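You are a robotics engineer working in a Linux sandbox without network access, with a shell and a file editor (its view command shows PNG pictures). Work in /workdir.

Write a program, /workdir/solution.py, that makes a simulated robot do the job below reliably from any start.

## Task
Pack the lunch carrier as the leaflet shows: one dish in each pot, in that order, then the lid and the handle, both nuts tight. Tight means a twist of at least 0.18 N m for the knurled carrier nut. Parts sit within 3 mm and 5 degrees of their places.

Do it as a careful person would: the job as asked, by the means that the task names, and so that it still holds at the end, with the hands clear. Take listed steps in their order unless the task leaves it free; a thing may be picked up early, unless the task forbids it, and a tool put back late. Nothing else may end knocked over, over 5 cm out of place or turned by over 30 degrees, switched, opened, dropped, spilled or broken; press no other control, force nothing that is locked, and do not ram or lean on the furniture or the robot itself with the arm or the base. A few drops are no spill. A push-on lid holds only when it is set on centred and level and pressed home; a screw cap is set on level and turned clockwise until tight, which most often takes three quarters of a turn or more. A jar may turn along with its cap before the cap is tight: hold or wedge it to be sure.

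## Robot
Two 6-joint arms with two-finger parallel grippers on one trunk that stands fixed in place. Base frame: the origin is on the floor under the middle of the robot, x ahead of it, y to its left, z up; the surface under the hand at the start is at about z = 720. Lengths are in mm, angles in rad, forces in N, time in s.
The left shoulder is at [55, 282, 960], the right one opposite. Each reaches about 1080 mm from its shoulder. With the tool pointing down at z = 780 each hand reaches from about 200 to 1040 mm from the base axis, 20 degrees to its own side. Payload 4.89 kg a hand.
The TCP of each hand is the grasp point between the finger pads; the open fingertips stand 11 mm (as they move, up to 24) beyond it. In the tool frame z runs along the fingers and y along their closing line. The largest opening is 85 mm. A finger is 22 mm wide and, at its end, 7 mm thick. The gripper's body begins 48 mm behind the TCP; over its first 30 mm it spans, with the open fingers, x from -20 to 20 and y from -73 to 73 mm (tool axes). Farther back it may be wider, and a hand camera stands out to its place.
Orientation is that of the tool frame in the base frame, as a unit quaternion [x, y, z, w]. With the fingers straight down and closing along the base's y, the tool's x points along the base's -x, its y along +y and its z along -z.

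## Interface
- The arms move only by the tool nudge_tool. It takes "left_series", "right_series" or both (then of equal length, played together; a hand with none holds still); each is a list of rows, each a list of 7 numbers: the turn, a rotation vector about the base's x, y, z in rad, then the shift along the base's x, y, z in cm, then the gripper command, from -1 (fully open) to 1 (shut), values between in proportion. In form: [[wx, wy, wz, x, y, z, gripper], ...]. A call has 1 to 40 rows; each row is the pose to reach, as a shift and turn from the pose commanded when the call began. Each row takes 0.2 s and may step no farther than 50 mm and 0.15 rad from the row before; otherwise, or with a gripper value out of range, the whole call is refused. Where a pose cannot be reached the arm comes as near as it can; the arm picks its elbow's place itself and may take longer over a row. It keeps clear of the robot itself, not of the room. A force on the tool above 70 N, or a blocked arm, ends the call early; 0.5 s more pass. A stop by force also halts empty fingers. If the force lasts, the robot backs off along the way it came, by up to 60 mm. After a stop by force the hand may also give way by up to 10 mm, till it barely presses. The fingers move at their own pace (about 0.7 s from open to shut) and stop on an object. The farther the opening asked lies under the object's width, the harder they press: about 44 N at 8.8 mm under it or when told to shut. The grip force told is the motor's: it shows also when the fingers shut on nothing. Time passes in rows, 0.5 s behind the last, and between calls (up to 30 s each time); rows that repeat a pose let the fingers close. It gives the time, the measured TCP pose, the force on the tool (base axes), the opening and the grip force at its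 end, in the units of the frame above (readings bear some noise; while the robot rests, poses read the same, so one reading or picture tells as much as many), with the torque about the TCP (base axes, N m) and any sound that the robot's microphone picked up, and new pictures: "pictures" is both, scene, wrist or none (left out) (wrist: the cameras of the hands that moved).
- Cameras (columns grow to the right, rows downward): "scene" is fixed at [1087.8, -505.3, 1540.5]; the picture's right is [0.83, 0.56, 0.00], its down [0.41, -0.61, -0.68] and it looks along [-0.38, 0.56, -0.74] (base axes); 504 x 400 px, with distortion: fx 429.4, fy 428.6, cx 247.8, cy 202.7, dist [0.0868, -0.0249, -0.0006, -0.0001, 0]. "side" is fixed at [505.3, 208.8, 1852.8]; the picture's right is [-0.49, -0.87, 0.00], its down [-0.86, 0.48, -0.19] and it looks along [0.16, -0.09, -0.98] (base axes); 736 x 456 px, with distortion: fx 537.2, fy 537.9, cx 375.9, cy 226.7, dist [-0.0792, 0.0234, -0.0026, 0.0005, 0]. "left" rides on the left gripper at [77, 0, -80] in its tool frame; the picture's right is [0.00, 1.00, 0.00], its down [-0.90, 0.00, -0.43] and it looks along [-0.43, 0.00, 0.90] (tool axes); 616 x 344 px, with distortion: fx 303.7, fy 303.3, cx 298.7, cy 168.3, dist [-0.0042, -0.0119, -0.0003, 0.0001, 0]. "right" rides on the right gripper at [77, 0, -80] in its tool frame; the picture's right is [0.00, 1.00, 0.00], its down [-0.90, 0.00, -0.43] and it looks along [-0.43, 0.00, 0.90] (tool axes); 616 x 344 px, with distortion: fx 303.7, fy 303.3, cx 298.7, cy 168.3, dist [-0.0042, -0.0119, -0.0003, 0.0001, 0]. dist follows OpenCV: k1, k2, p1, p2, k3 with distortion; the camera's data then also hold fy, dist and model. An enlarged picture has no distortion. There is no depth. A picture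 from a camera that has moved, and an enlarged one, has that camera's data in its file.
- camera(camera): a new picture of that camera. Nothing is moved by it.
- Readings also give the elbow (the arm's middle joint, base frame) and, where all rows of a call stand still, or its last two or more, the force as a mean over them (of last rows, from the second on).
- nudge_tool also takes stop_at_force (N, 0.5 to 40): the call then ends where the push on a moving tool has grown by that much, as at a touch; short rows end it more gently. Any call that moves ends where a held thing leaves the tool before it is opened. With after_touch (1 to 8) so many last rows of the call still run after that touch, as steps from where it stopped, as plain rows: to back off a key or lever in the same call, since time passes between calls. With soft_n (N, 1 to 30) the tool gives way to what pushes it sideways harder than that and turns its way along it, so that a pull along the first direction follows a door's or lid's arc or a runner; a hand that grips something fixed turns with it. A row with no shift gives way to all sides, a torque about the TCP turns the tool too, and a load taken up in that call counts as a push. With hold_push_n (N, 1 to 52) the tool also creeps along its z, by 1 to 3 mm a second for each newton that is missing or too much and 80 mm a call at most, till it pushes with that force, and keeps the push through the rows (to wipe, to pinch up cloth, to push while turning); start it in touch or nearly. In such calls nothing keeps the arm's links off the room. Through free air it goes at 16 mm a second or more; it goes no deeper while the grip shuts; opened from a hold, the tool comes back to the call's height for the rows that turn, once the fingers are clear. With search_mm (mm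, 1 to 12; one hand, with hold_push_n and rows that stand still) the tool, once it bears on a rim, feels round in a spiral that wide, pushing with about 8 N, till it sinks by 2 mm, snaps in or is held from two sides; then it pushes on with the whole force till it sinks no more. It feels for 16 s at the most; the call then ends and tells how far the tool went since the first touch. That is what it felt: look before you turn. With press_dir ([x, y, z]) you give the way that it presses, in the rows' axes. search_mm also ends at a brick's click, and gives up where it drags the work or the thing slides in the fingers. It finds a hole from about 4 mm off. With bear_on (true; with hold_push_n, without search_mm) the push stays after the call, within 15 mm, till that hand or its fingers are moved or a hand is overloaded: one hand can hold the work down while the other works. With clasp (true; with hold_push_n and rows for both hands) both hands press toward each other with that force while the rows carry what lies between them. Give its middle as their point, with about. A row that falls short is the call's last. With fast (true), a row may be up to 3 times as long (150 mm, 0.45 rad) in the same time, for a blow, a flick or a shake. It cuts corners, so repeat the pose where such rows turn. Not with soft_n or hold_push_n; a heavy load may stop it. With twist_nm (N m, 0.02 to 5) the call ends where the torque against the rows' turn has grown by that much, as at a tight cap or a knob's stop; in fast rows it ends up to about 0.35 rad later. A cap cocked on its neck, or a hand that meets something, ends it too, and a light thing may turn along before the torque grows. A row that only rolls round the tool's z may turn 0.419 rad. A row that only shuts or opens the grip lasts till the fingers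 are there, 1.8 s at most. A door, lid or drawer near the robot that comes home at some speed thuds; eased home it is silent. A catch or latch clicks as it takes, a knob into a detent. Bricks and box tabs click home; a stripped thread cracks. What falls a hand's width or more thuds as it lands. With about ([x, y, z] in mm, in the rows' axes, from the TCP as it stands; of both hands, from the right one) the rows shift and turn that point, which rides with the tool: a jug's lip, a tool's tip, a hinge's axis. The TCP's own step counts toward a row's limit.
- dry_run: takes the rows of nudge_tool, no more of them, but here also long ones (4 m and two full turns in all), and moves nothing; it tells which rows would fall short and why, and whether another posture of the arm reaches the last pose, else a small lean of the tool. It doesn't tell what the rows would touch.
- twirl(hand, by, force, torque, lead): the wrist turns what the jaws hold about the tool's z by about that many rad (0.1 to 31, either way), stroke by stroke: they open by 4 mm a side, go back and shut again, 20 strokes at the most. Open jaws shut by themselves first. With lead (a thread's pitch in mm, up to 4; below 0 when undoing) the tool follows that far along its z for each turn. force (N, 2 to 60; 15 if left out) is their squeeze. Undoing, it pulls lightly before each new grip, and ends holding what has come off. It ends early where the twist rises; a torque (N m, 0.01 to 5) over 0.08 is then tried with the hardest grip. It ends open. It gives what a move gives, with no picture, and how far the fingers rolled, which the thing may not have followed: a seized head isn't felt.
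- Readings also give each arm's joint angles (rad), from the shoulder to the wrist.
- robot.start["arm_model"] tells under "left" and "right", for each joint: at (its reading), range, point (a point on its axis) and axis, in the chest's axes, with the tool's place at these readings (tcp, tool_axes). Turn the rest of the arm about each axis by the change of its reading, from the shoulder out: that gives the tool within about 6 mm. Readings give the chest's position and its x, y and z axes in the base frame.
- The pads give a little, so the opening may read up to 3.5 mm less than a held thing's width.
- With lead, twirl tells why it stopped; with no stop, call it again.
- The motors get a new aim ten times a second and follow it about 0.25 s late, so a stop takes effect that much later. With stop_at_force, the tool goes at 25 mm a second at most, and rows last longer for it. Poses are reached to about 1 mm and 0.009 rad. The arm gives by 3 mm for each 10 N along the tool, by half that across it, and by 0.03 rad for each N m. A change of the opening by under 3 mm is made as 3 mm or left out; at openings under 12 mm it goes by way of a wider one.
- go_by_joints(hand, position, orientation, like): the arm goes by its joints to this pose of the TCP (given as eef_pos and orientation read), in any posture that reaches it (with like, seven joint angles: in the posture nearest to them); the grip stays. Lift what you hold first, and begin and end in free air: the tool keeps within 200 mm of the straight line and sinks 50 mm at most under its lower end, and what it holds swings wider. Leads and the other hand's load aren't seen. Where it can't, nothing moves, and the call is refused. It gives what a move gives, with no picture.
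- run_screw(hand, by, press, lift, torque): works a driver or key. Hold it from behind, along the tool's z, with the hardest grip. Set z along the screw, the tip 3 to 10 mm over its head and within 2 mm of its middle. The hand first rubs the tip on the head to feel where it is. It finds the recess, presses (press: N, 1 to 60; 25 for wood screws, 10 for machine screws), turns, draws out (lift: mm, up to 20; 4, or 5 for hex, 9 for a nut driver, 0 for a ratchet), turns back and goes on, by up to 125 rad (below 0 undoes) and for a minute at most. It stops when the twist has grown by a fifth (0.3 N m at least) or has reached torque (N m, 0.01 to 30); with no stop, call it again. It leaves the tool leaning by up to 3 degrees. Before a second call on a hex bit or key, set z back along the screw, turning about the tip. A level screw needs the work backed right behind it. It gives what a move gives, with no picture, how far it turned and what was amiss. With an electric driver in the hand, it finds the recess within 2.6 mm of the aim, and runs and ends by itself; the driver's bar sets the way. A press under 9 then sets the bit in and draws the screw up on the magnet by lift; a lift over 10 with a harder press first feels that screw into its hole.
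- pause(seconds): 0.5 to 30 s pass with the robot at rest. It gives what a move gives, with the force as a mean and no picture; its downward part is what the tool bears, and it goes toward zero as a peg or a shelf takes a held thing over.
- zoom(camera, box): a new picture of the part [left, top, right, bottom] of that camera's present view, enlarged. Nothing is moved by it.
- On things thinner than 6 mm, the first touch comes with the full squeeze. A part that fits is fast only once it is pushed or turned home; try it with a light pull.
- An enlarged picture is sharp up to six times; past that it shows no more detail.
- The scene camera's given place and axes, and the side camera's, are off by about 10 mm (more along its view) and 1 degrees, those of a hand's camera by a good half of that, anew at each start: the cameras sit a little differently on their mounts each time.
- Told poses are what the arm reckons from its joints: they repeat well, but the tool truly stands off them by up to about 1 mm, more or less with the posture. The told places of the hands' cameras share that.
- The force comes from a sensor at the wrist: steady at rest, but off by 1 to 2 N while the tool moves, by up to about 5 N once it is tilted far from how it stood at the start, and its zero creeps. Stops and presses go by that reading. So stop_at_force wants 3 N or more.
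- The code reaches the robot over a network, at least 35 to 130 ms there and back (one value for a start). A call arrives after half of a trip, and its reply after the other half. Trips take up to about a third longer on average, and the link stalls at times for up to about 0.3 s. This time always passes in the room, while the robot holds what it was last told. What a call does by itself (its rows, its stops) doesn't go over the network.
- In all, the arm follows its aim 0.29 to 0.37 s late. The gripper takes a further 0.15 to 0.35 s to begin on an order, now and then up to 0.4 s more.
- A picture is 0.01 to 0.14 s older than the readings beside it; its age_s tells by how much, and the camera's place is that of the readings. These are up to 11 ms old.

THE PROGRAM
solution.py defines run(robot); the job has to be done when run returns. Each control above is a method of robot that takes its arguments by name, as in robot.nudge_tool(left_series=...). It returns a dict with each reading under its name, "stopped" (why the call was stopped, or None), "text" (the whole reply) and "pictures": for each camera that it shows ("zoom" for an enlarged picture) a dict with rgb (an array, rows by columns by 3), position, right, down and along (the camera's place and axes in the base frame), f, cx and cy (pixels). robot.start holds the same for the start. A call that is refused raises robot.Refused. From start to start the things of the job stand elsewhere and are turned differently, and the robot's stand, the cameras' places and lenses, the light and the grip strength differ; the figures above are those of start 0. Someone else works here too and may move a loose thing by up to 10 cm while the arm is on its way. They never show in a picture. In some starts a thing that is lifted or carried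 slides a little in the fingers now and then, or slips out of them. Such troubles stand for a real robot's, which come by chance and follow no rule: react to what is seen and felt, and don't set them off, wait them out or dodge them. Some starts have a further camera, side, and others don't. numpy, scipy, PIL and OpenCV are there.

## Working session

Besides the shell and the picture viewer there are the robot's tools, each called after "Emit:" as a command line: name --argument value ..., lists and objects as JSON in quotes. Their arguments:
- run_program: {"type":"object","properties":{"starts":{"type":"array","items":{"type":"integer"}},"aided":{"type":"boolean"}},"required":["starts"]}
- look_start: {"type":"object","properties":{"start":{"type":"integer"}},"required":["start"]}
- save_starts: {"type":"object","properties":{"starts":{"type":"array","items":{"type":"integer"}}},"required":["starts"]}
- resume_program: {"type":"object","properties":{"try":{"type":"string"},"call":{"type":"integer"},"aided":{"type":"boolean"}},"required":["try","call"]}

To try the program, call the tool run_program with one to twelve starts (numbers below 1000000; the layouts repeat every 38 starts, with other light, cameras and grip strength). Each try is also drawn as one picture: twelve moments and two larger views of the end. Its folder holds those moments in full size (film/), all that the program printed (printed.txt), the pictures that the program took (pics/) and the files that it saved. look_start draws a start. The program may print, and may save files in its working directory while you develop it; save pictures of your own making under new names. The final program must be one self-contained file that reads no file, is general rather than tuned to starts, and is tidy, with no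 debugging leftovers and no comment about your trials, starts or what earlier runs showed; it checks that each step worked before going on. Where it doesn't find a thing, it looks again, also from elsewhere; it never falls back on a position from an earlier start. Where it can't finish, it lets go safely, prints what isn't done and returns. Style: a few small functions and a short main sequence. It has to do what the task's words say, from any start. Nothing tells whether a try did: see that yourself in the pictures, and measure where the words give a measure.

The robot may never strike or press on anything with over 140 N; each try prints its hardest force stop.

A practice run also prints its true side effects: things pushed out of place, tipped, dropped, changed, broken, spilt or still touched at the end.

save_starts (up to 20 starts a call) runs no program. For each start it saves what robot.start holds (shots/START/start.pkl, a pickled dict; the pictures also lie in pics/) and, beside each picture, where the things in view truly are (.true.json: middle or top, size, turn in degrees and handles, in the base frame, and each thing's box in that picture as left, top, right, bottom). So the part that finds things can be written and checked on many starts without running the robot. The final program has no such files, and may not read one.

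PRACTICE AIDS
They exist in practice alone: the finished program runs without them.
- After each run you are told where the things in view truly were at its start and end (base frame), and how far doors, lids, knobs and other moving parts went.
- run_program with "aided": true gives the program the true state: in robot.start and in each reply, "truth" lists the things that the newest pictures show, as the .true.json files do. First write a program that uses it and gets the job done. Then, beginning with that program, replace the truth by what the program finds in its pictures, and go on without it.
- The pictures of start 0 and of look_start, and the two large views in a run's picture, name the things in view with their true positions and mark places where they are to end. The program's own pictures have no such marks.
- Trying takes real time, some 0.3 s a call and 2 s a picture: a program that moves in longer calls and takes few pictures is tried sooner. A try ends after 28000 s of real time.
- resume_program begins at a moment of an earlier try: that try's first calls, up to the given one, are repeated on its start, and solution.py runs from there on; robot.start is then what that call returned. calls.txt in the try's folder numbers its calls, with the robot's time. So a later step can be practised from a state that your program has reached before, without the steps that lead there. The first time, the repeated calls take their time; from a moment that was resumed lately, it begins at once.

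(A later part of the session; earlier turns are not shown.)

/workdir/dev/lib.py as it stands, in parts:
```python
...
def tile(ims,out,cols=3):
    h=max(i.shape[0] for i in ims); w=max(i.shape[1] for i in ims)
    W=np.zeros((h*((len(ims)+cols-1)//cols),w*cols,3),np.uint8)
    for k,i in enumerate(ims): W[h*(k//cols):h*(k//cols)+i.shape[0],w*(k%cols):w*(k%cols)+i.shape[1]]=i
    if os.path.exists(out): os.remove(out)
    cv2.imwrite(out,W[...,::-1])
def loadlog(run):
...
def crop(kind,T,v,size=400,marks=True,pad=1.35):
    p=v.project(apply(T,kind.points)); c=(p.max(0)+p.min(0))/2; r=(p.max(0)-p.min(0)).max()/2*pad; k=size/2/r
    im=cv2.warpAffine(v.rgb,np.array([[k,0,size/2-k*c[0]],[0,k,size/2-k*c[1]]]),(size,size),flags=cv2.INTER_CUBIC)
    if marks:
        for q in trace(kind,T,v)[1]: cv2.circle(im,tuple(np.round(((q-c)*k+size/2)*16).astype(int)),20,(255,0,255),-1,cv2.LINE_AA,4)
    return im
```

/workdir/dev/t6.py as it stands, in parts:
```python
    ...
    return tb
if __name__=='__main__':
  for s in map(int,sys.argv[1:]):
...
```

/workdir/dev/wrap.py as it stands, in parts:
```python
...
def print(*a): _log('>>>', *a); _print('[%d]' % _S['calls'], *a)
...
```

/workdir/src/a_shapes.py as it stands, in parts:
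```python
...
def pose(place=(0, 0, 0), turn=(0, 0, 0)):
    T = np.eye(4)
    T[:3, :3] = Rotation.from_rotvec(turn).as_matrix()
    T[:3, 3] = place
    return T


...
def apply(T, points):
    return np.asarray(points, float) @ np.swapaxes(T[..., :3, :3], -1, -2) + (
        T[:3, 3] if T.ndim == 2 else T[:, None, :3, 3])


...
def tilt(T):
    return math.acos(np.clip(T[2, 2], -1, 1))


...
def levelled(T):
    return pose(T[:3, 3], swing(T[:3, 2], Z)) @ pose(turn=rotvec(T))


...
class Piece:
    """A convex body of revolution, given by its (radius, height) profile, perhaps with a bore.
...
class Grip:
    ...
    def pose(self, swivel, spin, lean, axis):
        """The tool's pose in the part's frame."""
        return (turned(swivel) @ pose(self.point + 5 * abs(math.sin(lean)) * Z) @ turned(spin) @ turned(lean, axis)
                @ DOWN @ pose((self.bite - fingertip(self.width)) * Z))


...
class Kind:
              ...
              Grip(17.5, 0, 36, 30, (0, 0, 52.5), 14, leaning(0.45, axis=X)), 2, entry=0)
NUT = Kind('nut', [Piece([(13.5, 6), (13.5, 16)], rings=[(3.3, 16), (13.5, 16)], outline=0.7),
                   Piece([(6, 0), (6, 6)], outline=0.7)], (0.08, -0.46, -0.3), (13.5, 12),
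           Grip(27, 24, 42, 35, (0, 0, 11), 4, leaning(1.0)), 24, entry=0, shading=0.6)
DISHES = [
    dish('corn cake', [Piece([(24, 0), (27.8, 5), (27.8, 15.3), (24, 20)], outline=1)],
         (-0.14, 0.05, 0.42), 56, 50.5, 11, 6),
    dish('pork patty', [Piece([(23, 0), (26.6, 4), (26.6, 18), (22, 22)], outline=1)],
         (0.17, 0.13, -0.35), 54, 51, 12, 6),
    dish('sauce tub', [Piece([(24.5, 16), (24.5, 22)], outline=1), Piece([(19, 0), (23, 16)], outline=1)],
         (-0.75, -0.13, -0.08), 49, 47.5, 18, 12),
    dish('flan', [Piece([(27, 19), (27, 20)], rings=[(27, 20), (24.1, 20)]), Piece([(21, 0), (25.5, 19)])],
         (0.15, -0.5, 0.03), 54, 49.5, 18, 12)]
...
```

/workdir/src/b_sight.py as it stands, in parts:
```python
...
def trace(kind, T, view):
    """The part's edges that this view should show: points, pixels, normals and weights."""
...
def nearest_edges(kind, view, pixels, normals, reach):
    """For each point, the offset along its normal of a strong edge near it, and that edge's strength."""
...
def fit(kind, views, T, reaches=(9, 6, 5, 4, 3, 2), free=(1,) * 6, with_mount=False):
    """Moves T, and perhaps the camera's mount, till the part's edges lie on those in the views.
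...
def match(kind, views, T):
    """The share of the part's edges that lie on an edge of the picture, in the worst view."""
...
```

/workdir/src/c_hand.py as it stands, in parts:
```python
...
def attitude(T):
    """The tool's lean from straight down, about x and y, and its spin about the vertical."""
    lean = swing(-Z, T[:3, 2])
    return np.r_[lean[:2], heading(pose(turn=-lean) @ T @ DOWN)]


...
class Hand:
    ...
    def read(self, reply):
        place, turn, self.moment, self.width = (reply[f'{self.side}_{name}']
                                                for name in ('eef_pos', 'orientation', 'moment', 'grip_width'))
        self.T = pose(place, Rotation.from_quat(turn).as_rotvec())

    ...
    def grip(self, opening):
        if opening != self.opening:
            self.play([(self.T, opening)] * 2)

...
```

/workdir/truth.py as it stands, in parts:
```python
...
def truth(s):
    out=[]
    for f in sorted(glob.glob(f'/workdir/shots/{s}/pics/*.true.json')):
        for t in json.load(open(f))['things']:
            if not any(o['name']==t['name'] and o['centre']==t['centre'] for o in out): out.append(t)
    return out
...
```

```bash
cd /workdir && cat truth.py; python -c "
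from truth import truth
for t in truth(0): print(t)
" | cut -c1-250; ls runs; grep -h "load" runs/015_start2/log.txt | cut -c1-260
```

```text
import json,glob,pickle
def truth(s):
    out=[]
    for f in sorted(glob.glob(f'/workdir/shots/{s}/pics/*.true.json')):
        for t in json.load(open(f))['things']:
            if not any(o['name']==t['name'] and o['centre']==t['centre'] for o in out): out.append(t)
    return out
def start(s): return pickle.load(open(f'/workdir/shots/{s}/start.pkl','rb'))
{'name': 'lunch carrier frame', 'centre': [749.0, 70.0, 816.0], 'size': [160.0, 116.0, 173.0], 'yaw': -88.0, 'tilt': 0, 'foot_top_z': [730.0, 902.0], 'box': [55, 185, 229, 313]}
{'name': 'carrier pot', 'centre': [783.0, 250.0, 749.0], 'size': [155.0, 109.0, 38.0], 'yaw': -148.0, 'tilt': 0, 'foot_top_z': [730.0, 768.0], 'box': [256, 208, 329, 280]}
{'name': 'thick corn cake', 'centre': [707.0, -240.0, 744.0], 'size': [56.0, 56.0, 20.0], 'yaw': 49.0, 'tilt': 0, 'foot_top_z': [734.0, 754.0], 'box': [-25, 184, -9, 216]}
{'name': 'carrier pot', 'centre': [620.0, 240.0, 749.0], 'size': [155.0, 109.0, 38.0], 'yaw': -88.0, 'tilt': 0, 'foot_top_z': [730.0, 768.0], 'box': [224, 101, 343, 186]}
{'name': 'pork patty', 'centre': [765.0, -319.0, 745.0], 'size': [54.0, 54.0, 22.0], 'yaw': -88.0, 'tilt': 0, 'foot_top_z': [734.0, 756.0]}
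{'name': 'carrier pot', 'centre': [822.0, 459.0, 749.0], 'size': [155.0, 109.0, 38.0], 'yaw': -49.0, 'tilt': 0, 'foot_top_z': [730.0, 768.0], 'box': [383, 228, 471, 295]}
{'name': 'green sauce tub', 'centre': [603.0, -225.0, 744.0], 'size': [49.0, 49.0, 22.0], 'yaw': 177.0, 'tilt': 9, 'foot_top_z': [729.0, 759.0]}
{'name': 'carrier pot', 'centre': [579.0, 438.0, 749.0], 'size': [155.0, 109.0, 38.0], 'yaw': 82.0, 'tilt': 0, 'foot_top_z': [730.0, 768.0], 'box': [380, 67, 501, 158]}
{'name': 'little caramel flan', 'centre': [597.0, -304.0, 742.0], 'size': [54.0, 54.0, 20.0], 'yaw': -23.0, 'tilt': 6, 'foot_top_z': [728.0, 756.0]}
{'name': 'carrier lid', 'centre': [634.0, -99.0, 744.0], 'size': [155.0, 110.0, 28.0], 'yaw': -88.0, 'tilt': 0, 'foot_top_z': [730.0, 758.0], 'box': [-9, 113, 98, 186]}
{'name': 'carrier handle', 'centre': [614.0, 65.0, 760.0], 'size': [160.0, 24.0, 61.0], 'yaw': -88.0, 'tilt': 0, 'foot_top_z': [730.0, 791.0], 'box': [100, 125, 214, 158]}
{'name': 'knurled carrier nut', 'centre': [819.0, -49.0, 738.0], 'size': [27.0, 27.0, 16.0], 'yaw': -160.0, 'tilt': 0, 'foot_top_z': [730.0, 746.0], 'box': [102, 249, 121, 266]}
{'name': 'knurled carrier nut', 'centre': [833.0, -151.0, 738.0], 'size': [27.0, 27.0, 16.0], 'yaw': -48.0, 'tilt': 0, 'foot_top_z': [730.0, 746.0], 'box': [44, 255, 65, 272]}
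{'name': 'green serving mat', 'centre': [713.0, -276.0, 732.0], 'size': [176.0, 200.0, 4.0], 'yaw': -88.0, 'tilt': 0, 'foot_top_z': [730.0, 734.0], 'box': [-25, 135, 34, 251]}
{'name': 'lunch board', 'centre': [699.0, 68.0, 725.0], 'size': [880.0, 290.0, 10.0], 'yaw': -88.0, 'tilt': 0, 'foot_top_z': [720.0, 730.0], 'box': [-24, 75, 487, 271]}
003_start0
004_start0
005_start0
006_start0
006_start10
006_start17
006_start18
006_start21
006_start31
006_start32
006_start35
007_start0
008_start0
009_start0
010_start0
012_start0
012_start17
012_start2
012_start35
013_start0
014_start0
015_start17
015_start19
015_start2
015_start35
[ 119   172 p49]    load ['pot 0.92', 'frame 0.93'] w 4.8 d [-0.83  0.59  0.66] [0.18 0.35 0.02] frame d [ 0.45 -0.49] |  [-0.2  0.1  0. ] yaw -0.0 tilt 0.4 |  [-0.3  0.4 -1.4] yaw 0.1 tilt 0.0
[ 314   461 p119]    load ['corn cake 0.69', 'frame 0.91'] w 50.4 d [-0.81  2.28 -0.32] [ 0. -0. -0.] frame d [-0.13 -0.28] |  [-2.8  0.5  0.4] yaw 0.0 tilt -5.7 |  [-0.9  0.1  1.1] yaw 0.5 tilt 0.0
[ 351   517 p129]    load ['pot 0.90', 'frame 0.88'] w 4.8 d [-1.06  0.16  0.53] [0.14 0.43 0.19] frame d [-0.03 -0.34] |  [ 0.1 -0.1  0.7] yaw 0.4 tilt 0.5 |  [-0.5  0.5 -0.3] yaw 0.1 tilt 0.0
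[ 389   577 p139]    load ['pork patty 0.92', 'frame 0.89'] w 51.2 d [ 4.06  1.37 -2.71] [0. 0. 0.] frame d [-0.01  0.23] |  [ 2.   2.9 -4.1] yaw 0.0 tilt 0.4 |  [-1.2  0.4  1.8] yaw 0.4 tilt 0.0
[ 426   632 p149]    load ['pot 0.85', 'frame 0.96'] w 4.8 d [0.46 1.07 0.62] [0.43 0.31 0.45] frame d [-0.19  0.12] |  [-0.7  0.9  0.2] yaw -0.5 tilt 0.6 |  [-0.5  0.9 -0.3] yaw 0.1 tilt 0.0
[ 464   690 p159]    load ['sauce tub 0.92', 'frame 0.90'] w 48.0 d [ 2.52  0.56 -1.65] [ 0.  0. -0.] frame d [-0.   -0.18] |  [ 0.9  1.5 -1.8] yaw 0.0 tilt 0.3 |  [-1.1  0.1  1.3] yaw 0.6 tilt 0.0
[ 500   746 p169]    load ['pot 0.93', 'frame 0.94'] w 4.8 d [-0.26  0.26  0.59] [-0.08  0.19  1.41] frame d [-0.08 -0.44] |  [-0.1  0.5  0.9] yaw 0.3 tilt 0.2 |  [-0.7  0.4  0.3] yaw 0.1 tilt 0.0
[ 561   835 p188]    load ['flan 0.66', 'frame 0.94'] w 49.6 d [ 3.6  -0.05 -3.36] [-0. -0.  0.] frame d [-0.02 -0.16] |  [ 2.8 -1.  -2.2] yaw 0.0 tilt 0.2 |  [-1.1  0.1  1.5] yaw 0.5 tilt 0.0
[ 597   879 p198]    load ['lid 0.88', 'frame 0.89'] w 22.1 d [-0.43  0.16 -0.42] [ 0.03  0.11 -0.02] frame d [ 0.31 -0.23] |  [-0.8 -0.2  0.3] yaw 0.7 tilt 0.2 |  [-1.1 -0.1  1.6] yaw 0.5 tilt 0.0
[ 633   929 p208]    load ['handle 0.90', 'frame 0.88'] w 17.6 d [ 0.07 -0.27 -1.44] [-1.24  1.39 -0.  ] frame d [-0.03 -0.51] |  [-1.  -0.2 -1.3] yaw -0.3 tilt 0.9 |  [-1.1 -0.4  1.3] yaw 0.4 tilt 0.0
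[ 670   984 p218]    load ['nut 0.84', 'frame 0.93'] w 26.9 d [ 3.54  0.86 -2.25] [ 1.22 -1.15 -6.16] frame d [-0.8   0.65] |  [-0.7  2.3 -1. ] yaw 0.0 tilt 1.7 |  [-1.7  0.7  0.9] yaw 0.6 tilt 0.0
[ 676   991 p219]    load ['nut 0.93', 'frame 0.94'] w 26.9 d [-0.16  0.01  0.19] [ 0.44 -0.45  4.49] frame d [-0.02 -0.16] |  [-1.   2.4 -1.6] yaw 0.0 tilt -1.3 |  [-1.7  0.6  0.9] yaw 0.6 tilt 0.0
[ 682   998 p220]    load ['nut 0.91', 'frame 0.93'] w 26.9 d [-0.17 -0.08  0.21] [-0.52  0.41  0.49] frame d [0.17 0.36] |  [-1.2  1.7 -1.5] yaw 0.0 tilt -1.3 |  [-1.5  0.9  0.9] yaw 0.6 tilt 0.0
[ 688  1005 p221]    load ['nut 0.88', 'frame 0.91'] w 26.9 d [ 0.34  0.   -0.28] [-0.01 -0.25 -0.07] frame d [ 0.17 -0.07] |  [-0.1  2.3 -1.8] yaw 0.0 tilt -1.8 |  [-1.4  0.9  0.9] yaw 0.6 tilt 0.0
[ 694  1012 p222]    load ['nut 0.92', 'frame 0.89'] w 26.9 d [-0.69  0.2   0.53] [0.12 0.47 0.25] frame d [-0.3   0.02] |  [-0.9  1.8 -0.5] yaw 0.0 tilt -1.6 |  [-1.7  0.9  0.9] yaw 0.6 tilt 0.0
[ 700  1019 p223]    load ['nut 0.91', 'frame 0.90'] w 26.9 d [-0.07  0.24 -0.19] [ 0.61 -0.23 -2.45] frame d [-0.16 -0.33] |  [-1.1  1.5 -0.4] yaw 0.0 tilt -0.2 |  [-1.8  0.5  0.9] yaw 0.6 tilt 0.0
[ 738  1078 p233]    load ['nut 0.77', 'frame 0.86'] w 26.9 d [ 3.19 -0.54 -0.87] [ 0.32 -1.58 -9.58] frame d [0.38 0.74] |  [ 0.5 -1.4 -1.7] yaw 0.0 tilt 0.6 |  [-0.2  1.   0.6] yaw 0.1 tilt 0.0
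[ 744  1085 p234]    load ['nut 0.73', 'frame 0.89'] w 26.9 d [-0.05  0.56 -0.4 ] [ 0.38 -0.46 -6.07] frame d [-0.01  0.1 ] |  [ 1.8 -0.3 -2.4] yaw 0.0 tilt -1.6 |  [-0.3  1.1  0.6] yaw 0.1 tilt 0.0
[ 750  1092 p235]    load ['nut 0.69', 'frame 0.88'] w 26.9 d [-0.2   0.04  0.31] [  0.8   -0.32 -11.  ] frame d [-0.08 -0.06] |  [ 1.6 -0.3 -1.9] yaw 0.0 tilt -0.7 |  [-0.3  1.   0.6] yaw 0.1 tilt 0.0
[ 756  1099 p236]    load ['nut 0.75', 'frame 0.82'] w 26.9 d [ 0.26 -0.42  0.22] [ -1.94  -1.25 -10.55] frame d [-0.21 -0.32] |  [ 1.7 -0.1 -1.1] yaw 0.0 tilt -0.5 |  [-0.5  0.7  0.6] yaw 0.1 tilt 0.0
[ 762  1106 p237]    load ['nut 0.86', 'frame 0.85'] w 26.9 d [ 0.71  1.07 -1.6 ] [-0.17  2.45 -7.39] frame d [-0.03  0.06] |  [ 3.1 -0.5 -2.6] yaw 0.0 tilt -0.5 |  [-0.6  0.7  0.6] yaw 0.1 tilt 0.0
[ 768  1114 p238]    load ['nut 0.88', 'frame 0.85'] w 26.9 d [ 0.26 -0.16 -0.43] [-0.14 -0.11 -2.58] frame d [-0.16 -0.31] |  [ 4.   0.2 -3.1] yaw 0.0 tilt -0.8 |  [-0.7  0.4  0.6] yaw 0.1 tilt 0.0
[ 839  1236 p257]    load ['nut 0.78', 'frame 0.92'] w 26.9 d [ 2.62  0.36 -0.31] [ 0.87 -1.35 -2.99] frame d [0.36 0.42] |  [ 1.5 -0.3 -0.8] yaw 0.0 tilt 1.7 |  [-1.   1.   0.1] yaw -0.6 tilt 0.0
[ 845  1243 p258]    load ['nut 0.76', 'frame 0.88'] w 26.9 d [-0.51 -0.55  0.22] [-0.86 -0.69  1.66] frame d [ 0.   -0.37] |  [ 1.1 -0.1 -1.2] yaw 0.0 tilt -0.6 |  [-1.   0.7  0.1] yaw -0.6 tilt 0.0
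[ 851  1250 p259]    load ['nut 0.78', 'frame 0.87'] w 26.9 d [0.81 0.49 0.24] [ 1.33 -3.86 -7.17] frame d [0.09 0.36] |  [ 1.1  0.3 -0.7] yaw 0.0 tilt 1.2 |  [-0.9  1.   0.1] yaw -0.6 tilt 0.0
[ 885  1297 p269]    load ['nut 0.74', 'frame 0.62'] w 26.4 d [ 3.71  0.07 -2.36] [-0.05 -0.64  1.31] frame d [0.97 0.52] |  [-0.5 -3.  -2.4] yaw 0.0 tilt -2.2 |  [ 0.3 -3.5  1.5] yaw -3.2 tilt 0.0
[ 891  1305 p270]    load ['nut 0.75', 'frame 0.73'] w 26.4 d [ 0.3   0.06 -0.09] [ 0.01 -0.03  1.06] frame d [0.31 0.6 ] |  [-0.1 -3.2 -2.9] yaw 0.0 tilt -2.7 |  [ 0.6 -2.9  1.5] yaw -3.2 tilt 0.0
[ 897  1312 p271]    load ['nut 0.76', 'frame 0.74'] w 26.4 d [-0.82  0.37  0.37] [0.64 0.43 0.17] frame d [0.41 0.98] |  [-0.6 -2.8 -1.7] yaw 0.0 tilt -2.5 |  [ 1.1 -1.9  1.5] yaw -3.2 tilt 0.0
[ 904  1320 p272]    load ['nut 0.76', 'frame 0.71'] w 26.4 d [-0.38  0.04  0.33] [-0.44  0.05  0.88] frame d [-0.07  0.48] |  [-0.  -2.2 -1.6] yaw 0.0 tilt -2.8 |  [ 1.  -1.4  1.5] yaw -3.2 tilt 0.0
[ 911  1328 p273]    load ['nut 0.77', 'frame 0.67'] w 25.9 d [ 0.75 -0.34 -0.36] [-0.55 -0.51 -0.91] frame d [ 0.04 -0.07] |  [-0.2 -2.7 -2. ] yaw 0.0 tilt -2.1 |  [ 1.  -1.5  1.5] yaw -3.2 tilt 0.0
[ 918  1336 p274]    load ['nut 0.76', 'frame 0.70'] w 25.9 d [ 0.1  -0.26 -0.05] [-0.6   0.03  5.96] frame d [-0.03  0.01] |  [-0.6 -2.5 -2.5] yaw 0.0 tilt -2.6 |  [ 1.  -1.5  1.5] yaw -3.2 tilt 0.0
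[ 955  1397 p284]    load ['nut 0.79', 'frame 0.65'] w 25.9 d [-0.01 -0.36 -2.71] [-0.32  7.46  2.08] frame d [-0.85  0.2 ] |  [ 0.4 -1.5 -2.5] yaw 0.0 tilt -2.5 |  [-1.1 -5.6  1.2] yaw -1.6 tilt 0.0
[ 962  1405 p285]    load ['nut 0.77', 'frame 0.64'] w 25.9 d [ 0.67  0.03 -0.  ] [ 0.46 -0.6   2.53] frame d [-0.37  0.92] |  [ 0.9 -2.8 -2.9] yaw 0.0 tilt -2.3 |  [-1.5 -4.7  1.2] yaw -1.6 tilt 0.0
[ 969  1413 p286]    load ['nut 0.78', 'frame 0.67'] w 25.9 d [-0.45  0.02  0.39] [-0.22  1.34  1.88] frame d [-0.37 -0.13] |  [-0.1 -2.5 -1.9] yaw 0.0 tilt -2.8 |  [-1.8 -4.8  1.2] yaw -1.6 tilt 0.0
[ 975  1420 p287]    load ['nut 0.75', 'frame 0.71'] w 25.9 d [-0.4   0.27 -0.15] [-0.04  0.3   0.34] frame d [-0.31  0.06] |  [ 0.4 -1.6 -1.6] yaw 0.0 tilt -2.7 |  [-2.1 -4.8  1.2] yaw -1.6 tilt 0.0
[ 981  1427 p288]    load ['nut 0.77', 'frame 0.68'] w 25.9 d [ 0.33 -0.39 -0.09] [-0.6  -0.48 -1.64] frame d [0.05 0.32] |  [ 0.6 -2.2 -1.7] yaw 0.0 tilt -2.0 |  [-2.1 -4.5  1.2] yaw -1.6 tilt 0.0
[ 987  1435 p289]    load ['nut 0.78', 'frame 0.65'] w 25.9 d [-0.2   0.16  0.26] [0.81 0.58 0.7 ] frame d [ 0.2  -0.09] |  [ 0.1 -2.  -1.7] yaw 0.0 tilt -3.0 |  [-1.9 -4.5  1.2] yaw -1.6 tilt 0.0
```

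```bash
cd /workdir && cat > dev/t9.py <<'EOF'
from lib import *
ims=[]
for run in ['015_start2','012_start17','015_start19','012_start0']:
    seen=set()
    for e in loadlog(run):
        if e['tag']=='check_load' and (e['K'] in DISHES or e['K'] is NUT) and e['kind'] not in seen and run in('015_start2','012_start17'):
            seen.add(e['kind']); v=e['get']()[0]; ims.append(crop(e['K'],e['T'],v,380,pad=1.25))
tile(ims,'/tmp/a.png',5)
EOF
cd dev && python t9.py
```

```text
(no output)
```

View /tmp/a.png

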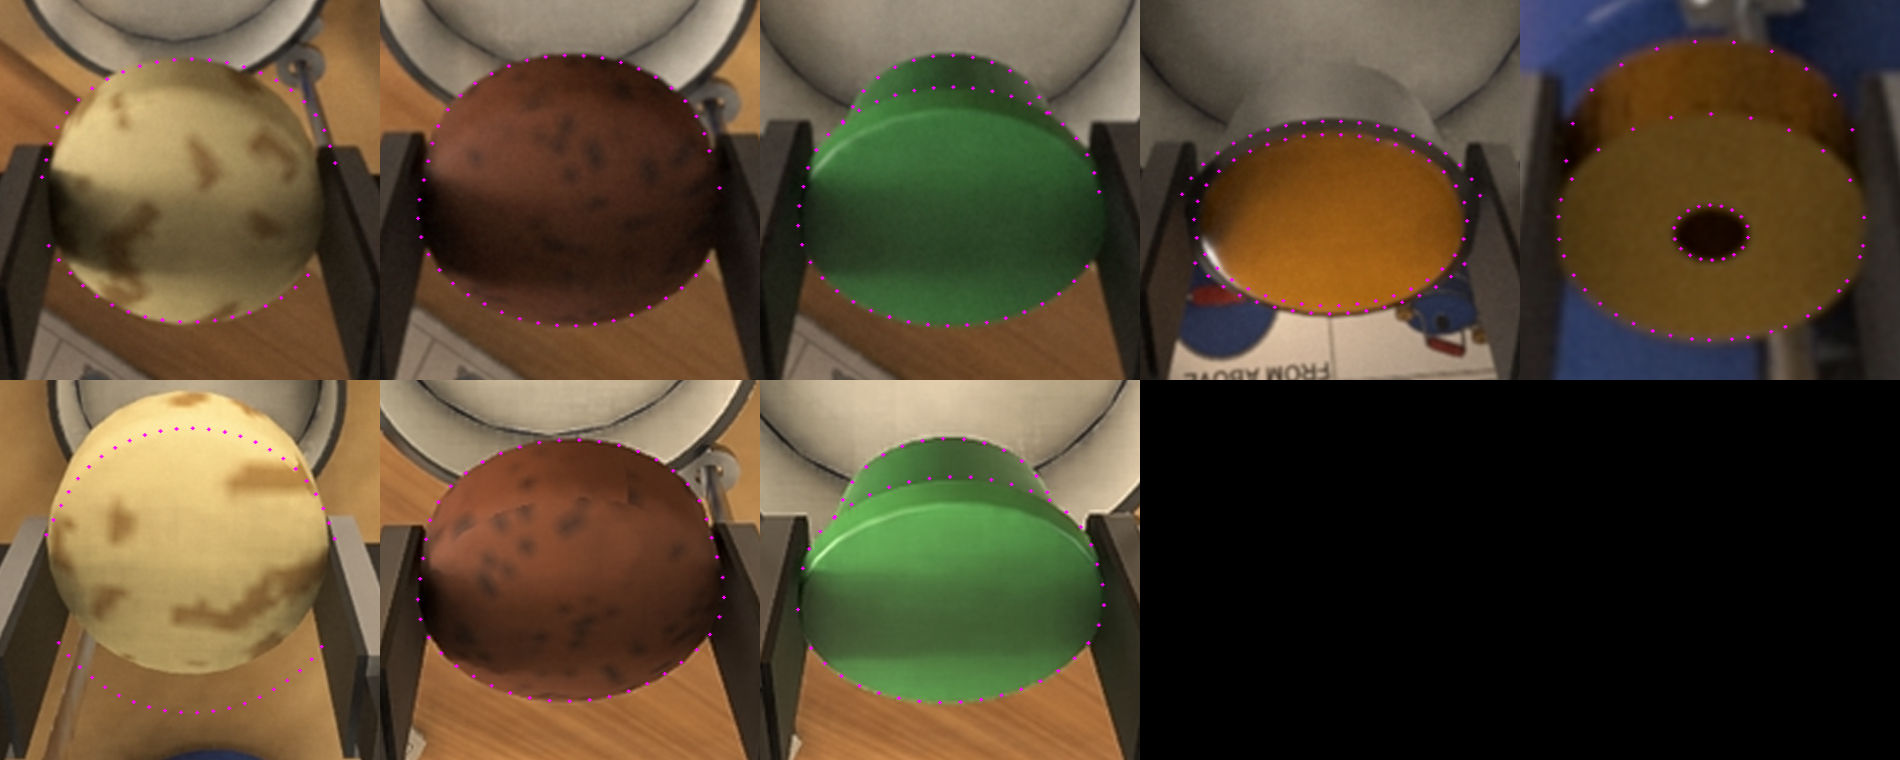

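```bash
cd /workdir
cat > dev/t10.py <<'EOF'
from lib import *
runs=['012_start0','012_start2','012_start17','012_start35','015_start2','015_start17','015_start19','015_start35']
E=[e for r in runs for e in loadlog(r)]
from collections import Counter
print(Counter((e['tag'],e['kind']) for e in E))
for e in E:
    if e['tag']=='take' and (e['K'] in DISHES or e['K'] is NUT) and e['t']:
        print(e['run'],e['n'],e['kind'],'%.2f'%e['score'],apply(e['T'],e['K'].middle)-e['t']['centre'],'tilt %.0f true %d'%(math.degrees(tilt(e['T'])),e['t']['tilt']))
EOF
cd dev && python t10.py
```

```text
Counter({('measure', 'frame'): 236, ('rec', 'pot'): 152, ('rec', 'frame'): 104, ('check_load', 'frame'): 96, ('check_load', 'nut'): 76, ('check_load', 'pot'): 64, ('rec', 'nut'): 55, ('rec', 'handle'): 53, ('rec', 'corn cake'): 53, ('rec', 'flan'): 24, ('pick', 'frame'): 21, ('rec', 'lid'): 20, ('rec', 'sauce tub'): 16, ('rec', 'pork patty'): 16, ('take', 'pot'): 13, ('take', 'nut'): 13, ('take', 'corn cake'): 12, ('pick', 'pot'): 11, ('check_load', 'corn cake'): 10, ('check_load', 'pork patty'): 10, ('check_load', 'sauce tub'): 10, ('calibrate', 'lid'): 8, ('calibrate', 'pot'): 8, ('check_load', 'flan'): 8, ('check_load', 'lid'): 8, ('check_load', 'handle'): 8, ('measure', 'nut'): 6, ('pick', 'nut'): 4, ('take', 'flan'): 4, ('take', 'pork patty'): 3, ('take', 'sauce tub'): 3, ('take', 'lid'): 3, ('take', 'handle'): 3, ('pick', 'corn cake'): 2, ('pick', 'pork patty'): 2, ('pick', 'sauce tub'): 2, ('pick', 'flan'): 1, ('pick', 'lid'): 1, ('pick', 'handle'): 1})
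015_start2 150 corn cake 0.55 [-0.26  0.32 -0.39] tilt 29 true 5
015_start2 191 corn cake 0.49 [-0.26  0.27 -0.41] tilt 29 true 5
015_start2 246 corn cake 0.74 [0.07 0.3  1.08] tilt 0 true 5
015_start2 276 corn cake 0.77 [-0.59  0.62  0.86] tilt 0 true 5
015_start2 306 corn cake 0.78 [-0.62  0.33  0.93] tilt 0 true 5
015_start2 381 pork patty 0.71 [-0.77  0.3  -1.69] tilt 0 true 0
015_start2 456 sauce tub 0.85 [-0.41  0.18  0.19] tilt 0 true 0
015_start2 530 flan 0.47 [-0.21  0.1   0.69] tilt 0 true 7
015_start2 553 flan 0.77 [-0.49  0.14 -0.01] tilt 7 true 7
015_start2 662 nut 0.84 [-0.8   0.33  0.84] tilt 0 true 0
015_start2 730 nut 0.72 [-0.81  1.11 -0.75] tilt 0 true 0
015_start2 804 nut 0.75 [-1.19  0.93 -0.76] tilt 0 true 0
015_start2 831 nut 0.76 [-1.2   0.9  -0.97] tilt 0 true 0
015_start2 879 nut 0.80 [ 0.    0.84 -0.83] tilt 0 true 0
015_start2 949 nut 0.78 [-0.21  0.91 -0.79] tilt 0 true 0
015_start17 155 corn cake 0.77 [ 0.82  0.6  -1.88] tilt 22 true 21
015_start17 229 pork patty 0.80 [ 0.92 -0.87 -3.83] tilt 0 true 0
015_start17 304 sauce tub 0.89 [ 1.36 -0.56 -2.35] tilt 0 true 0
015_start17 378 flan 0.61 [-0.35 -0.3   0.56] tilt 0 true 7
015_start17 490 nut 0.92 [ 1.24 -0.88 -0.66] tilt 0 true 0
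015_start17 529 nut 0.81 [ 0.39 -0.19 -0.75] tilt 0 true 0
015_start17 568 nut 0.86 [ 1.3  -0.11 -0.95] tilt 0 true 0
015_start17 607 nut 0.90 [ 0.53 -0.5  -0.75] tilt 0 true 0
015_start17 646 nut 0.72 [ 1.04 -0.3  -1.22] tilt 0 true 0
015_start17 685 nut 0.85 [ 0.82 -0.33 -1.49] tilt 0 true 0
015_start17 724 nut 0.89 [ 0.4  -0.36 -1.05] tilt 0 true 0
015_start19 145 corn cake 0.68 [ 0.26  0.22 -1.52] tilt 0 true 4
015_start19 202 corn cake 0.63 [ 0.99 -0.82 -3.72] tilt 0 true 0
015_start19 260 corn cake 0.64 [ 0.19 -0.88 -3.32] tilt 0 true 0
015_start19 318 corn cake 0.66 [-0.23 -0.69 -3.13] tilt 0 true 0
015_start19 376 corn cake 0.55 [ 0.18 -0.75 -4.03] tilt 0 true 0
015_start35 150 corn cake 0.95 [ 1.28  0.64 -1.37] tilt 0 true 0
015_start35 225 pork patty 0.76 [ 1.75  0.04 -3.58] tilt 0 true 0
015_start35 300 sauce tub 0.82 [ 1.4   0.5  -1.77] tilt 0 true 0
015_start35 382 flan 0.68 [ 1.2   0.57 -1.27] tilt 25 true 23
```

```bash
cd /workdir && cat > dev/t11.py <<'EOF'
from lib import *
runs=['012_start0','015_start2','015_start17','015_start19','015_start35']
ims=[]
for r,n in (('015_start19',202),('015_start35',150),('015_start17',229),('015_start35',225)):
    e=[e for e in loadlog(r) if e['tag']=='take' and e['n']==n][0]
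    t=e['t']; T=pose(np.array(t['centre'])-e['K'].middle)
    for v in e['get'](): ims.append(crop(e['K'],T,v,320,pad=1.3))
tile(ims,'/tmp/a.png',6)
EOF
cd dev && python t11.py
```

```text
(no output)
```

View /tmp/a.png

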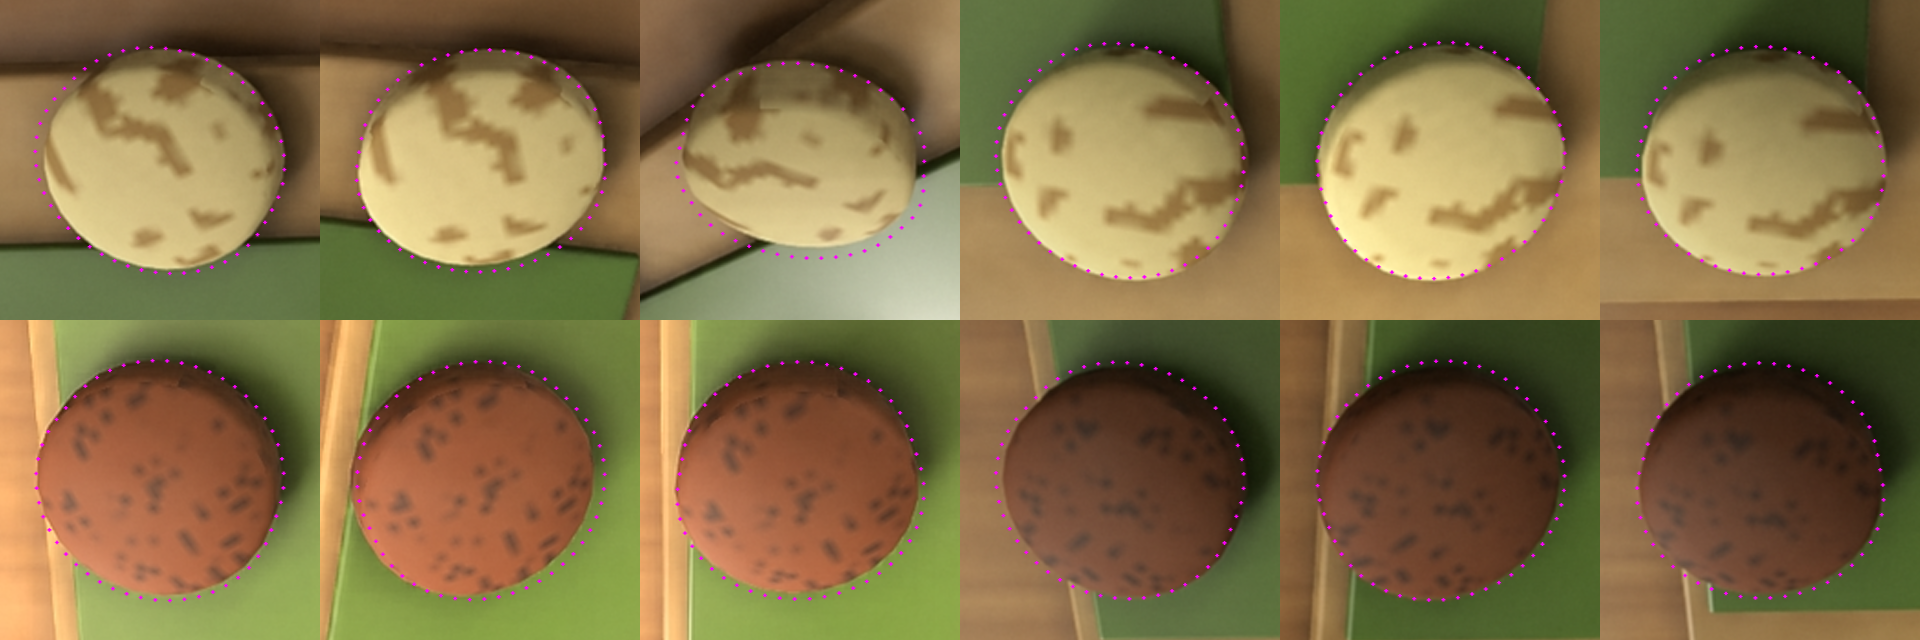

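```bash
cd /workdir && cat > dev/shape.py <<'EOF'
from lib import *
import dataclasses
runs=['012_start0','012_start2','012_start17','012_start35','015_start2','015_start17','015_start19','015_start35']
def entries(name,tags=('take','pick','rec','measure'),per=4):
    out=[]
    for r in runs:
        es=[e for e in loadlog(r) if e['kind']==name and e['tag'] in tags and e['score']>0.6 and len(e['views'])>1]
        es.sort(key=lambda e:-len(e['views'])); out+=es[:per]
    for e in out: e['v']=e['get']()
    return out
def sharp(kind,views,T):
    s=[]
    for v in views:
        _,px,n,w=trace(kind,T,v)
        if len(px)<8: continue
        o,st=nearest_edges(kind,v,px,n,3)
        s.append(np.average(np.minimum(st/.05,1)/(1+(o/.8)**2),weights=w))
    return np.mean(s)
def score(K,E,keep=False):
    s=[]
    for e in E:
        T=fit(K,e['v'],e['T'],(4,3,2,2),(0,0,0,1,1,1)); s.append(sharp(K,e['v'],T))
        if keep: e['T']=T
    return np.mean(s)
def optimise(make,p,E,steps=(.4,.2,.1)):
    p=np.array(p,float); best=score(make(p),E); print(p,best,flush=True)
    for st in steps:
        for i in range(len(p)):
            for d in (st,-st):
                moved=False
                while True:
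                    q=p.copy(); q[i]+=d; s=score(make(q),E)
                    if s>best+1e-4: p,best,moved=q,s,True
                    else: break
                if moved: break
        score(make(p),E,True); print(p,best,flush=True)
    print('err',np.array([apply(e['T'],make(p).middle)-e['t']['centre'] for e in E if e['t']]).T)
    return p
if __name__=='__main__':
    w=sys.argv[1]
    if w=='nut':
        optimise(lambda p:dataclasses.replace(NUT,pieces=[Piece([(p[0],p[1]),(p[0],16)],rings=[(p[2],16),(p[0],16)],outline=.7),Piece([(p[3],0),(p[3],p[1])],outline=.7)]),[13.5,6,3.3,6],entries('nut'))
    if w=='tub':
        optimise(lambda p:dataclasses.replace(DISHES[2],pieces=[Piece([(p[0],p[1]),(p[0],22)],outline=1),Piece([(p[2],0),(p[3],p[1])],outline=1)]),[24.5,16,19,23],entries('sauce tub',per=3))
    if w=='flan':
        optimise(lambda p:dataclasses.replace(DISHES[3],pieces=[Piece([(27,19),(27,20)],rings=[(p[0],20),(p[1],p[2])]),Piece([(21,0),(25.5,19)])]),[27,24.1,20],entries('flan',per=3))
EOF
cd dev && (timeout 550 python shape.py nut > /tmp/nut.txt 2>&1 &  (timeout 250 python shape.py tub; timeout 250 python shape.py flan) > /tmp/tub.txt 2>&1; wait); cat /tmp/nut.txt /tmp/tub.txt
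cd .. && python -c "
from truth import truth
from collections import Counter
print(Counter((t['name'],tuple(t['size'])) for s in range(38) for t in truth(s)))"
```

```text
[13.5  6.   3.3  6. ] 0.6795856594842332
[13.5  6.8  2.9  6. ] 0.729177509054019
[13.5  6.8  3.1  6. ] 0.7365121770942882
[13.5  6.9  3.   6. ] 0.7373853505311806
err [[ 0.3   0.33  0.95  0.08  1.66  0.92 -0.84 -0.96 -1.28 -1.3   1.1   0.27  1.23  0.42 -0.66 -0.37  0.67  0.67  0.56  0.35]
 [ 1.89  1.47  1.51  1.22 -0.4   0.13  0.35  1.12  0.94  0.92 -0.88 -0.17 -0.07 -0.49  1.06  1.12  0.44  0.05  0.07 -0.19]
 [-0.42 -0.69 -0.87 -0.2  -0.15 -1.22  0.88 -0.64 -0.71 -0.89 -0.54 -0.69 -0.95 -0.65 -0.55 -1.93 -0.8  -0.51 -0.24  0.15]]
[24.5 16.  19.  23. ] 0.6330406549877781
[24.5 17.6 18.6 23.8] 0.6755271519339567
[24.5 17.8 18.6 23.4] 0.6799785587092715
[24.5 17.7 18.6 23.4] 0.682611443304715
err [[-0.45  0.01 -0.55  1.15  1.17  1.1  -0.58 -1.   -0.57  1.19  0.93  1.27 -1.09  1.15  1.12  1.21]
 [ 0.69  1.19  0.93 -0.47 -0.46 -0.39  0.21  0.16  0.13 -0.56 -0.47 -0.52  1.06  0.5   0.5   0.43]
 [-1.33 -0.56 -1.13 -0.77 -0.6  -1.03 -0.03 -0.4  -0.27 -2.36 -1.57 -2.31 -0.78 -1.81 -2.18 -2.06]]
[27.  24.1 20. ] 0.5415072707381223
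[27.4 24.1 20.4] 0.5437349229590216
[27.2 23.9 20.2] 0.5606328050681042
[27.1 23.9 20.2] 0.5611224191514257
err [[ 0.31  0.7   0.48  1.1   0.65  0.42 -0.52 -0.57 -0.5  -0.64  0.11 -0.46 -0.47  0.98  1.08  0.91]
 [ 0.67  0.66  0.64 -0.1  -0.03 -0.18  0.2   0.12  0.18 -0.34 -0.59 -0.43  1.13  0.62  0.88  0.84]
 [ 0.72  0.53  0.61 -0.14  1.1   1.01 -0.12  0.3   0.13  0.73  0.37  0.38 -0.33 -1.01 -2.   -1.48]]
Counter({('carrier pot', (155.0, 109.0, 38.0)): 152, ('knurled carrier nut', (27.0, 27.0, 16.0)): 76, ('lunch carrier frame', (160.0, 116.0, 173.0)): 38, ('thick corn cake', (56.0, 56.0, 20.0)): 38, ('pork patty', (54.0, 54.0, 22.0)): 38, ('green sauce tub', (49.0, 49.0, 22.0)): 38, ('little caramel flan', (54.0, 54.0, 20.0)): 38, ('carrier lid', (155.0, 110.0, 28.0)): 38, ('carrier handle', (160.0, 24.0, 61.0)): 38, ('green serving mat', (176.0, 200.0, 4.0)): 38, ('lunch board', (880.0, 290.0, 10.0)): 35})
```

```bash
cd /workdir && python - <<'EOF'
import re
p='src/a_shapes.py'; s=open(p).read()
s=s.replace("""NUT = Kind('nut', [Piece([(13.5, 6), (13.5, 16)], rings=[(3.3, 16), (13.5, 16)], outline=0.7),
                   Piece([(6, 0), (6, 6)], outline=0.7)],""","""NUT = Kind('nut', [Piece([(13.5, 7), (13.5, 16)], rings=[(3, 16), (13.5, 16)], outline=0.7),
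                   Piece([(6, 0), (6, 7)], outline=0.7)],""")
s=s.replace("[Piece([(24.5, 16), (24.5, 22)], outline=1), Piece([(19, 0), (23, 16)], outline=1)]","[Piece([(24.5, 17.7), (24.5, 22)], outline=1), Piece([(18.6, 0), (23.4, 17.7)], outline=1)]")
s=s.replace("rings=[(27, 20), (24.1, 20)]","rings=[(27, 20), (23.9, 20)]")
open(p,'w').write(s)
EOF
cat > dev/t12.py <<'EOF'
from lib import *
runs=['012_start0','012_start2','012_start17','015_start2','015_start17']
for r in runs:
    last=None; n0=None
    for e in loadlog(r):
        if e['kind']!='nut': continue
        if e['tag'] in('take','pick'): last=e; n0=None
        if e['tag']=='check_load' and last and e['n']!=n0:
            first=n0 is None; n0=e['n']
            v=e['get']()[0]; H=v.hand.T
            old=apply(inv(H)@e['T'],11*Z)
            T0=H@inv(NUT.grip.pose(0,0,0,Y)); 
            out=[]
            for free in ((1,1,0,1,1,1),(0,0,0,1,1,1)):
                T=e['T'] if free[0] else levelled(e['T'])
                T=fit(NUT,[v],fit(NUT,[v],T,free=free),free=free); out+=[apply(inv(H)@T,11*Z),'%.2f tilt %.1f'%(match(NUT,[v],T),math.degrees(tilt(T)))]
            if first: print(r,e['n'],'lean',attitude(H)[:2],'old',old,'new',*out,'err',apply(T,NUT.middle)-e['t']['centre'] if e['t'] else None)
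print(apply(inv(NUT.grip.pose(0,0,0,Y)),11*Z))
EOF
cd dev && python t12.py
```

```text
012_start0 499 lean [0. 0.] old [ 0.56  1.05 20.52] new [ 1.92  1.01 18.99] 0.99 tilt 1.4 [ 1.18  1.08 19.83] 0.98 tilt 0.0 err [-0.33  2.16  0.57]
012_start0 538 lean [0. 0.] old [ 1.43  0.75 20.48] new [ 2.56  0.78 19.22] 0.99 tilt 0.8 [ 2.12  0.79 19.72] 0.99 tilt 0.0 err [ 0.44  2.01 -0.32]
012_start0 577 lean [-0.01 -0.  ] old [-0.05 -1.21 21.47] new [ 0.99 -1.25 20.34] 0.97 tilt 0.5 [ 1.26 -1.26 20.04] 0.97 tilt 0.0 err [ 0.73  0.63 -0.12]
012_start0 614 lean [0.09 0.  ] old [ 1.22  0.98 21.35] new [ 2.15  0.98 20.32] 0.99 tilt 0.2 [ 2.06  0.99 20.42] 0.99 tilt 0.0 err [-0.1   2.28 -0.23]
015_start2 670 lean [ 0.1  -0.03] old [-3.36  1.19 22.56] new [-0.72  1.31 19.53] 0.93 tilt 1.2 [-1.3   1.24 20.21] 0.92 tilt 0.0 err [-1.29  0.06  1.12]
015_start2 738 lean [-0.26 -0.14] old [-1.82 -0.5  22.67] new [-0.4  -0.46 21.12] 0.90 tilt 1.2 [ 0.13 -0.4  20.48] 0.91 tilt 0.0 err [-0.69  0.89 -0.21]
015_start2 839 lean [-0.38 -0.25] old [-0.41  0.03 22.9 ] new [-0.21  0.01 22.69] 0.87 tilt 1.6 [ 0.54 -0.01 21.75] 0.88 tilt 0.0 err [ 0.66  0.89 -0.17]
015_start2 885 lean [-0.2  0. ] old [-2.77 -0.38 23.91] new [-1.11 -0.4  22.13] 0.85 tilt 0.9 [-1.22 -0.4  22.26] 0.84 tilt 0.0 err [-0.43 -1.13 -1.07]
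015_start2 955 lean [-0.1  -0.02] old [-1.15 -0.36 23.34] new [ 0.6  -0.38 21.43] 0.90 tilt 8.4 [-3.23 -0.36 26.34] 0.66 tilt 0.0 err [ 1.14 -4.19 -5.28]
015_start17 498 lean [-0.02 -0.45] old [-1.03 -0.21 23.96] new [ 0.16 -0.31 22.42] 0.93 tilt 0.3 [ 0.04 -0.3  22.58] 0.93 tilt 0.0 err [ 1.71 -0.39 -1.78]
015_start17 537 lean [-0.03 -0.45] old [-0.97 -0.03 25.78] new [ 0.66 -0.13 23.67] 0.93 tilt 0.2 [ 0.75 -0.12 23.55] 0.93 tilt 0.0 err [ 1.43 -0.07 -1.59]
015_start17 576 lean [-0.02 -0.45] old [-1.43  0.   24.38] new [ 0.33 -0.3  22.1 ] 0.92 tilt 0.6 [-0.19 -0.23 22.78] 0.93 tilt 0.0 err [ 1.47 -0.86 -0.87]
015_start17 615 lean [-0.02 -0.45] old [-0.44  0.03 23.9 ] new [ 0.6  -0.05 22.56] 0.94 tilt 0.4 [ 0.32 -0.01 22.93] 0.94 tilt 0.0 err [ 2.19 -0.52 -1.42]
015_start17 654 lean [-0.01 -0.45] old [ 0.   -0.07 22.53] new [ 1.04 -0.14 21.2 ] 0.92 tilt 0.5 [ 0.8  -0.14 21.52] 0.92 tilt 0.0 err [ 1.28  0.06 -1.44]
015_start17 693 lean [-0.02 -0.29] old [-1.28  0.27 23.37] new [ 0.47  0.07 21.2 ] 0.93 tilt 0.8 [ 0.87  0.09 20.67] 0.92 tilt 0.0 err [ 0.37 -0.42 -0.93]
015_start17 733 lean [-0.02 -0.3 ] old [ 2.62  0.26 18.06] new [ 4.86 -0.84 16.17] 0.39 tilt 32.3 [ 7.33  0.14 10.55] 0.36 tilt 0.0 err [ -93.81 -166.76  202.47]
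[-0.    0.   19.78]
```

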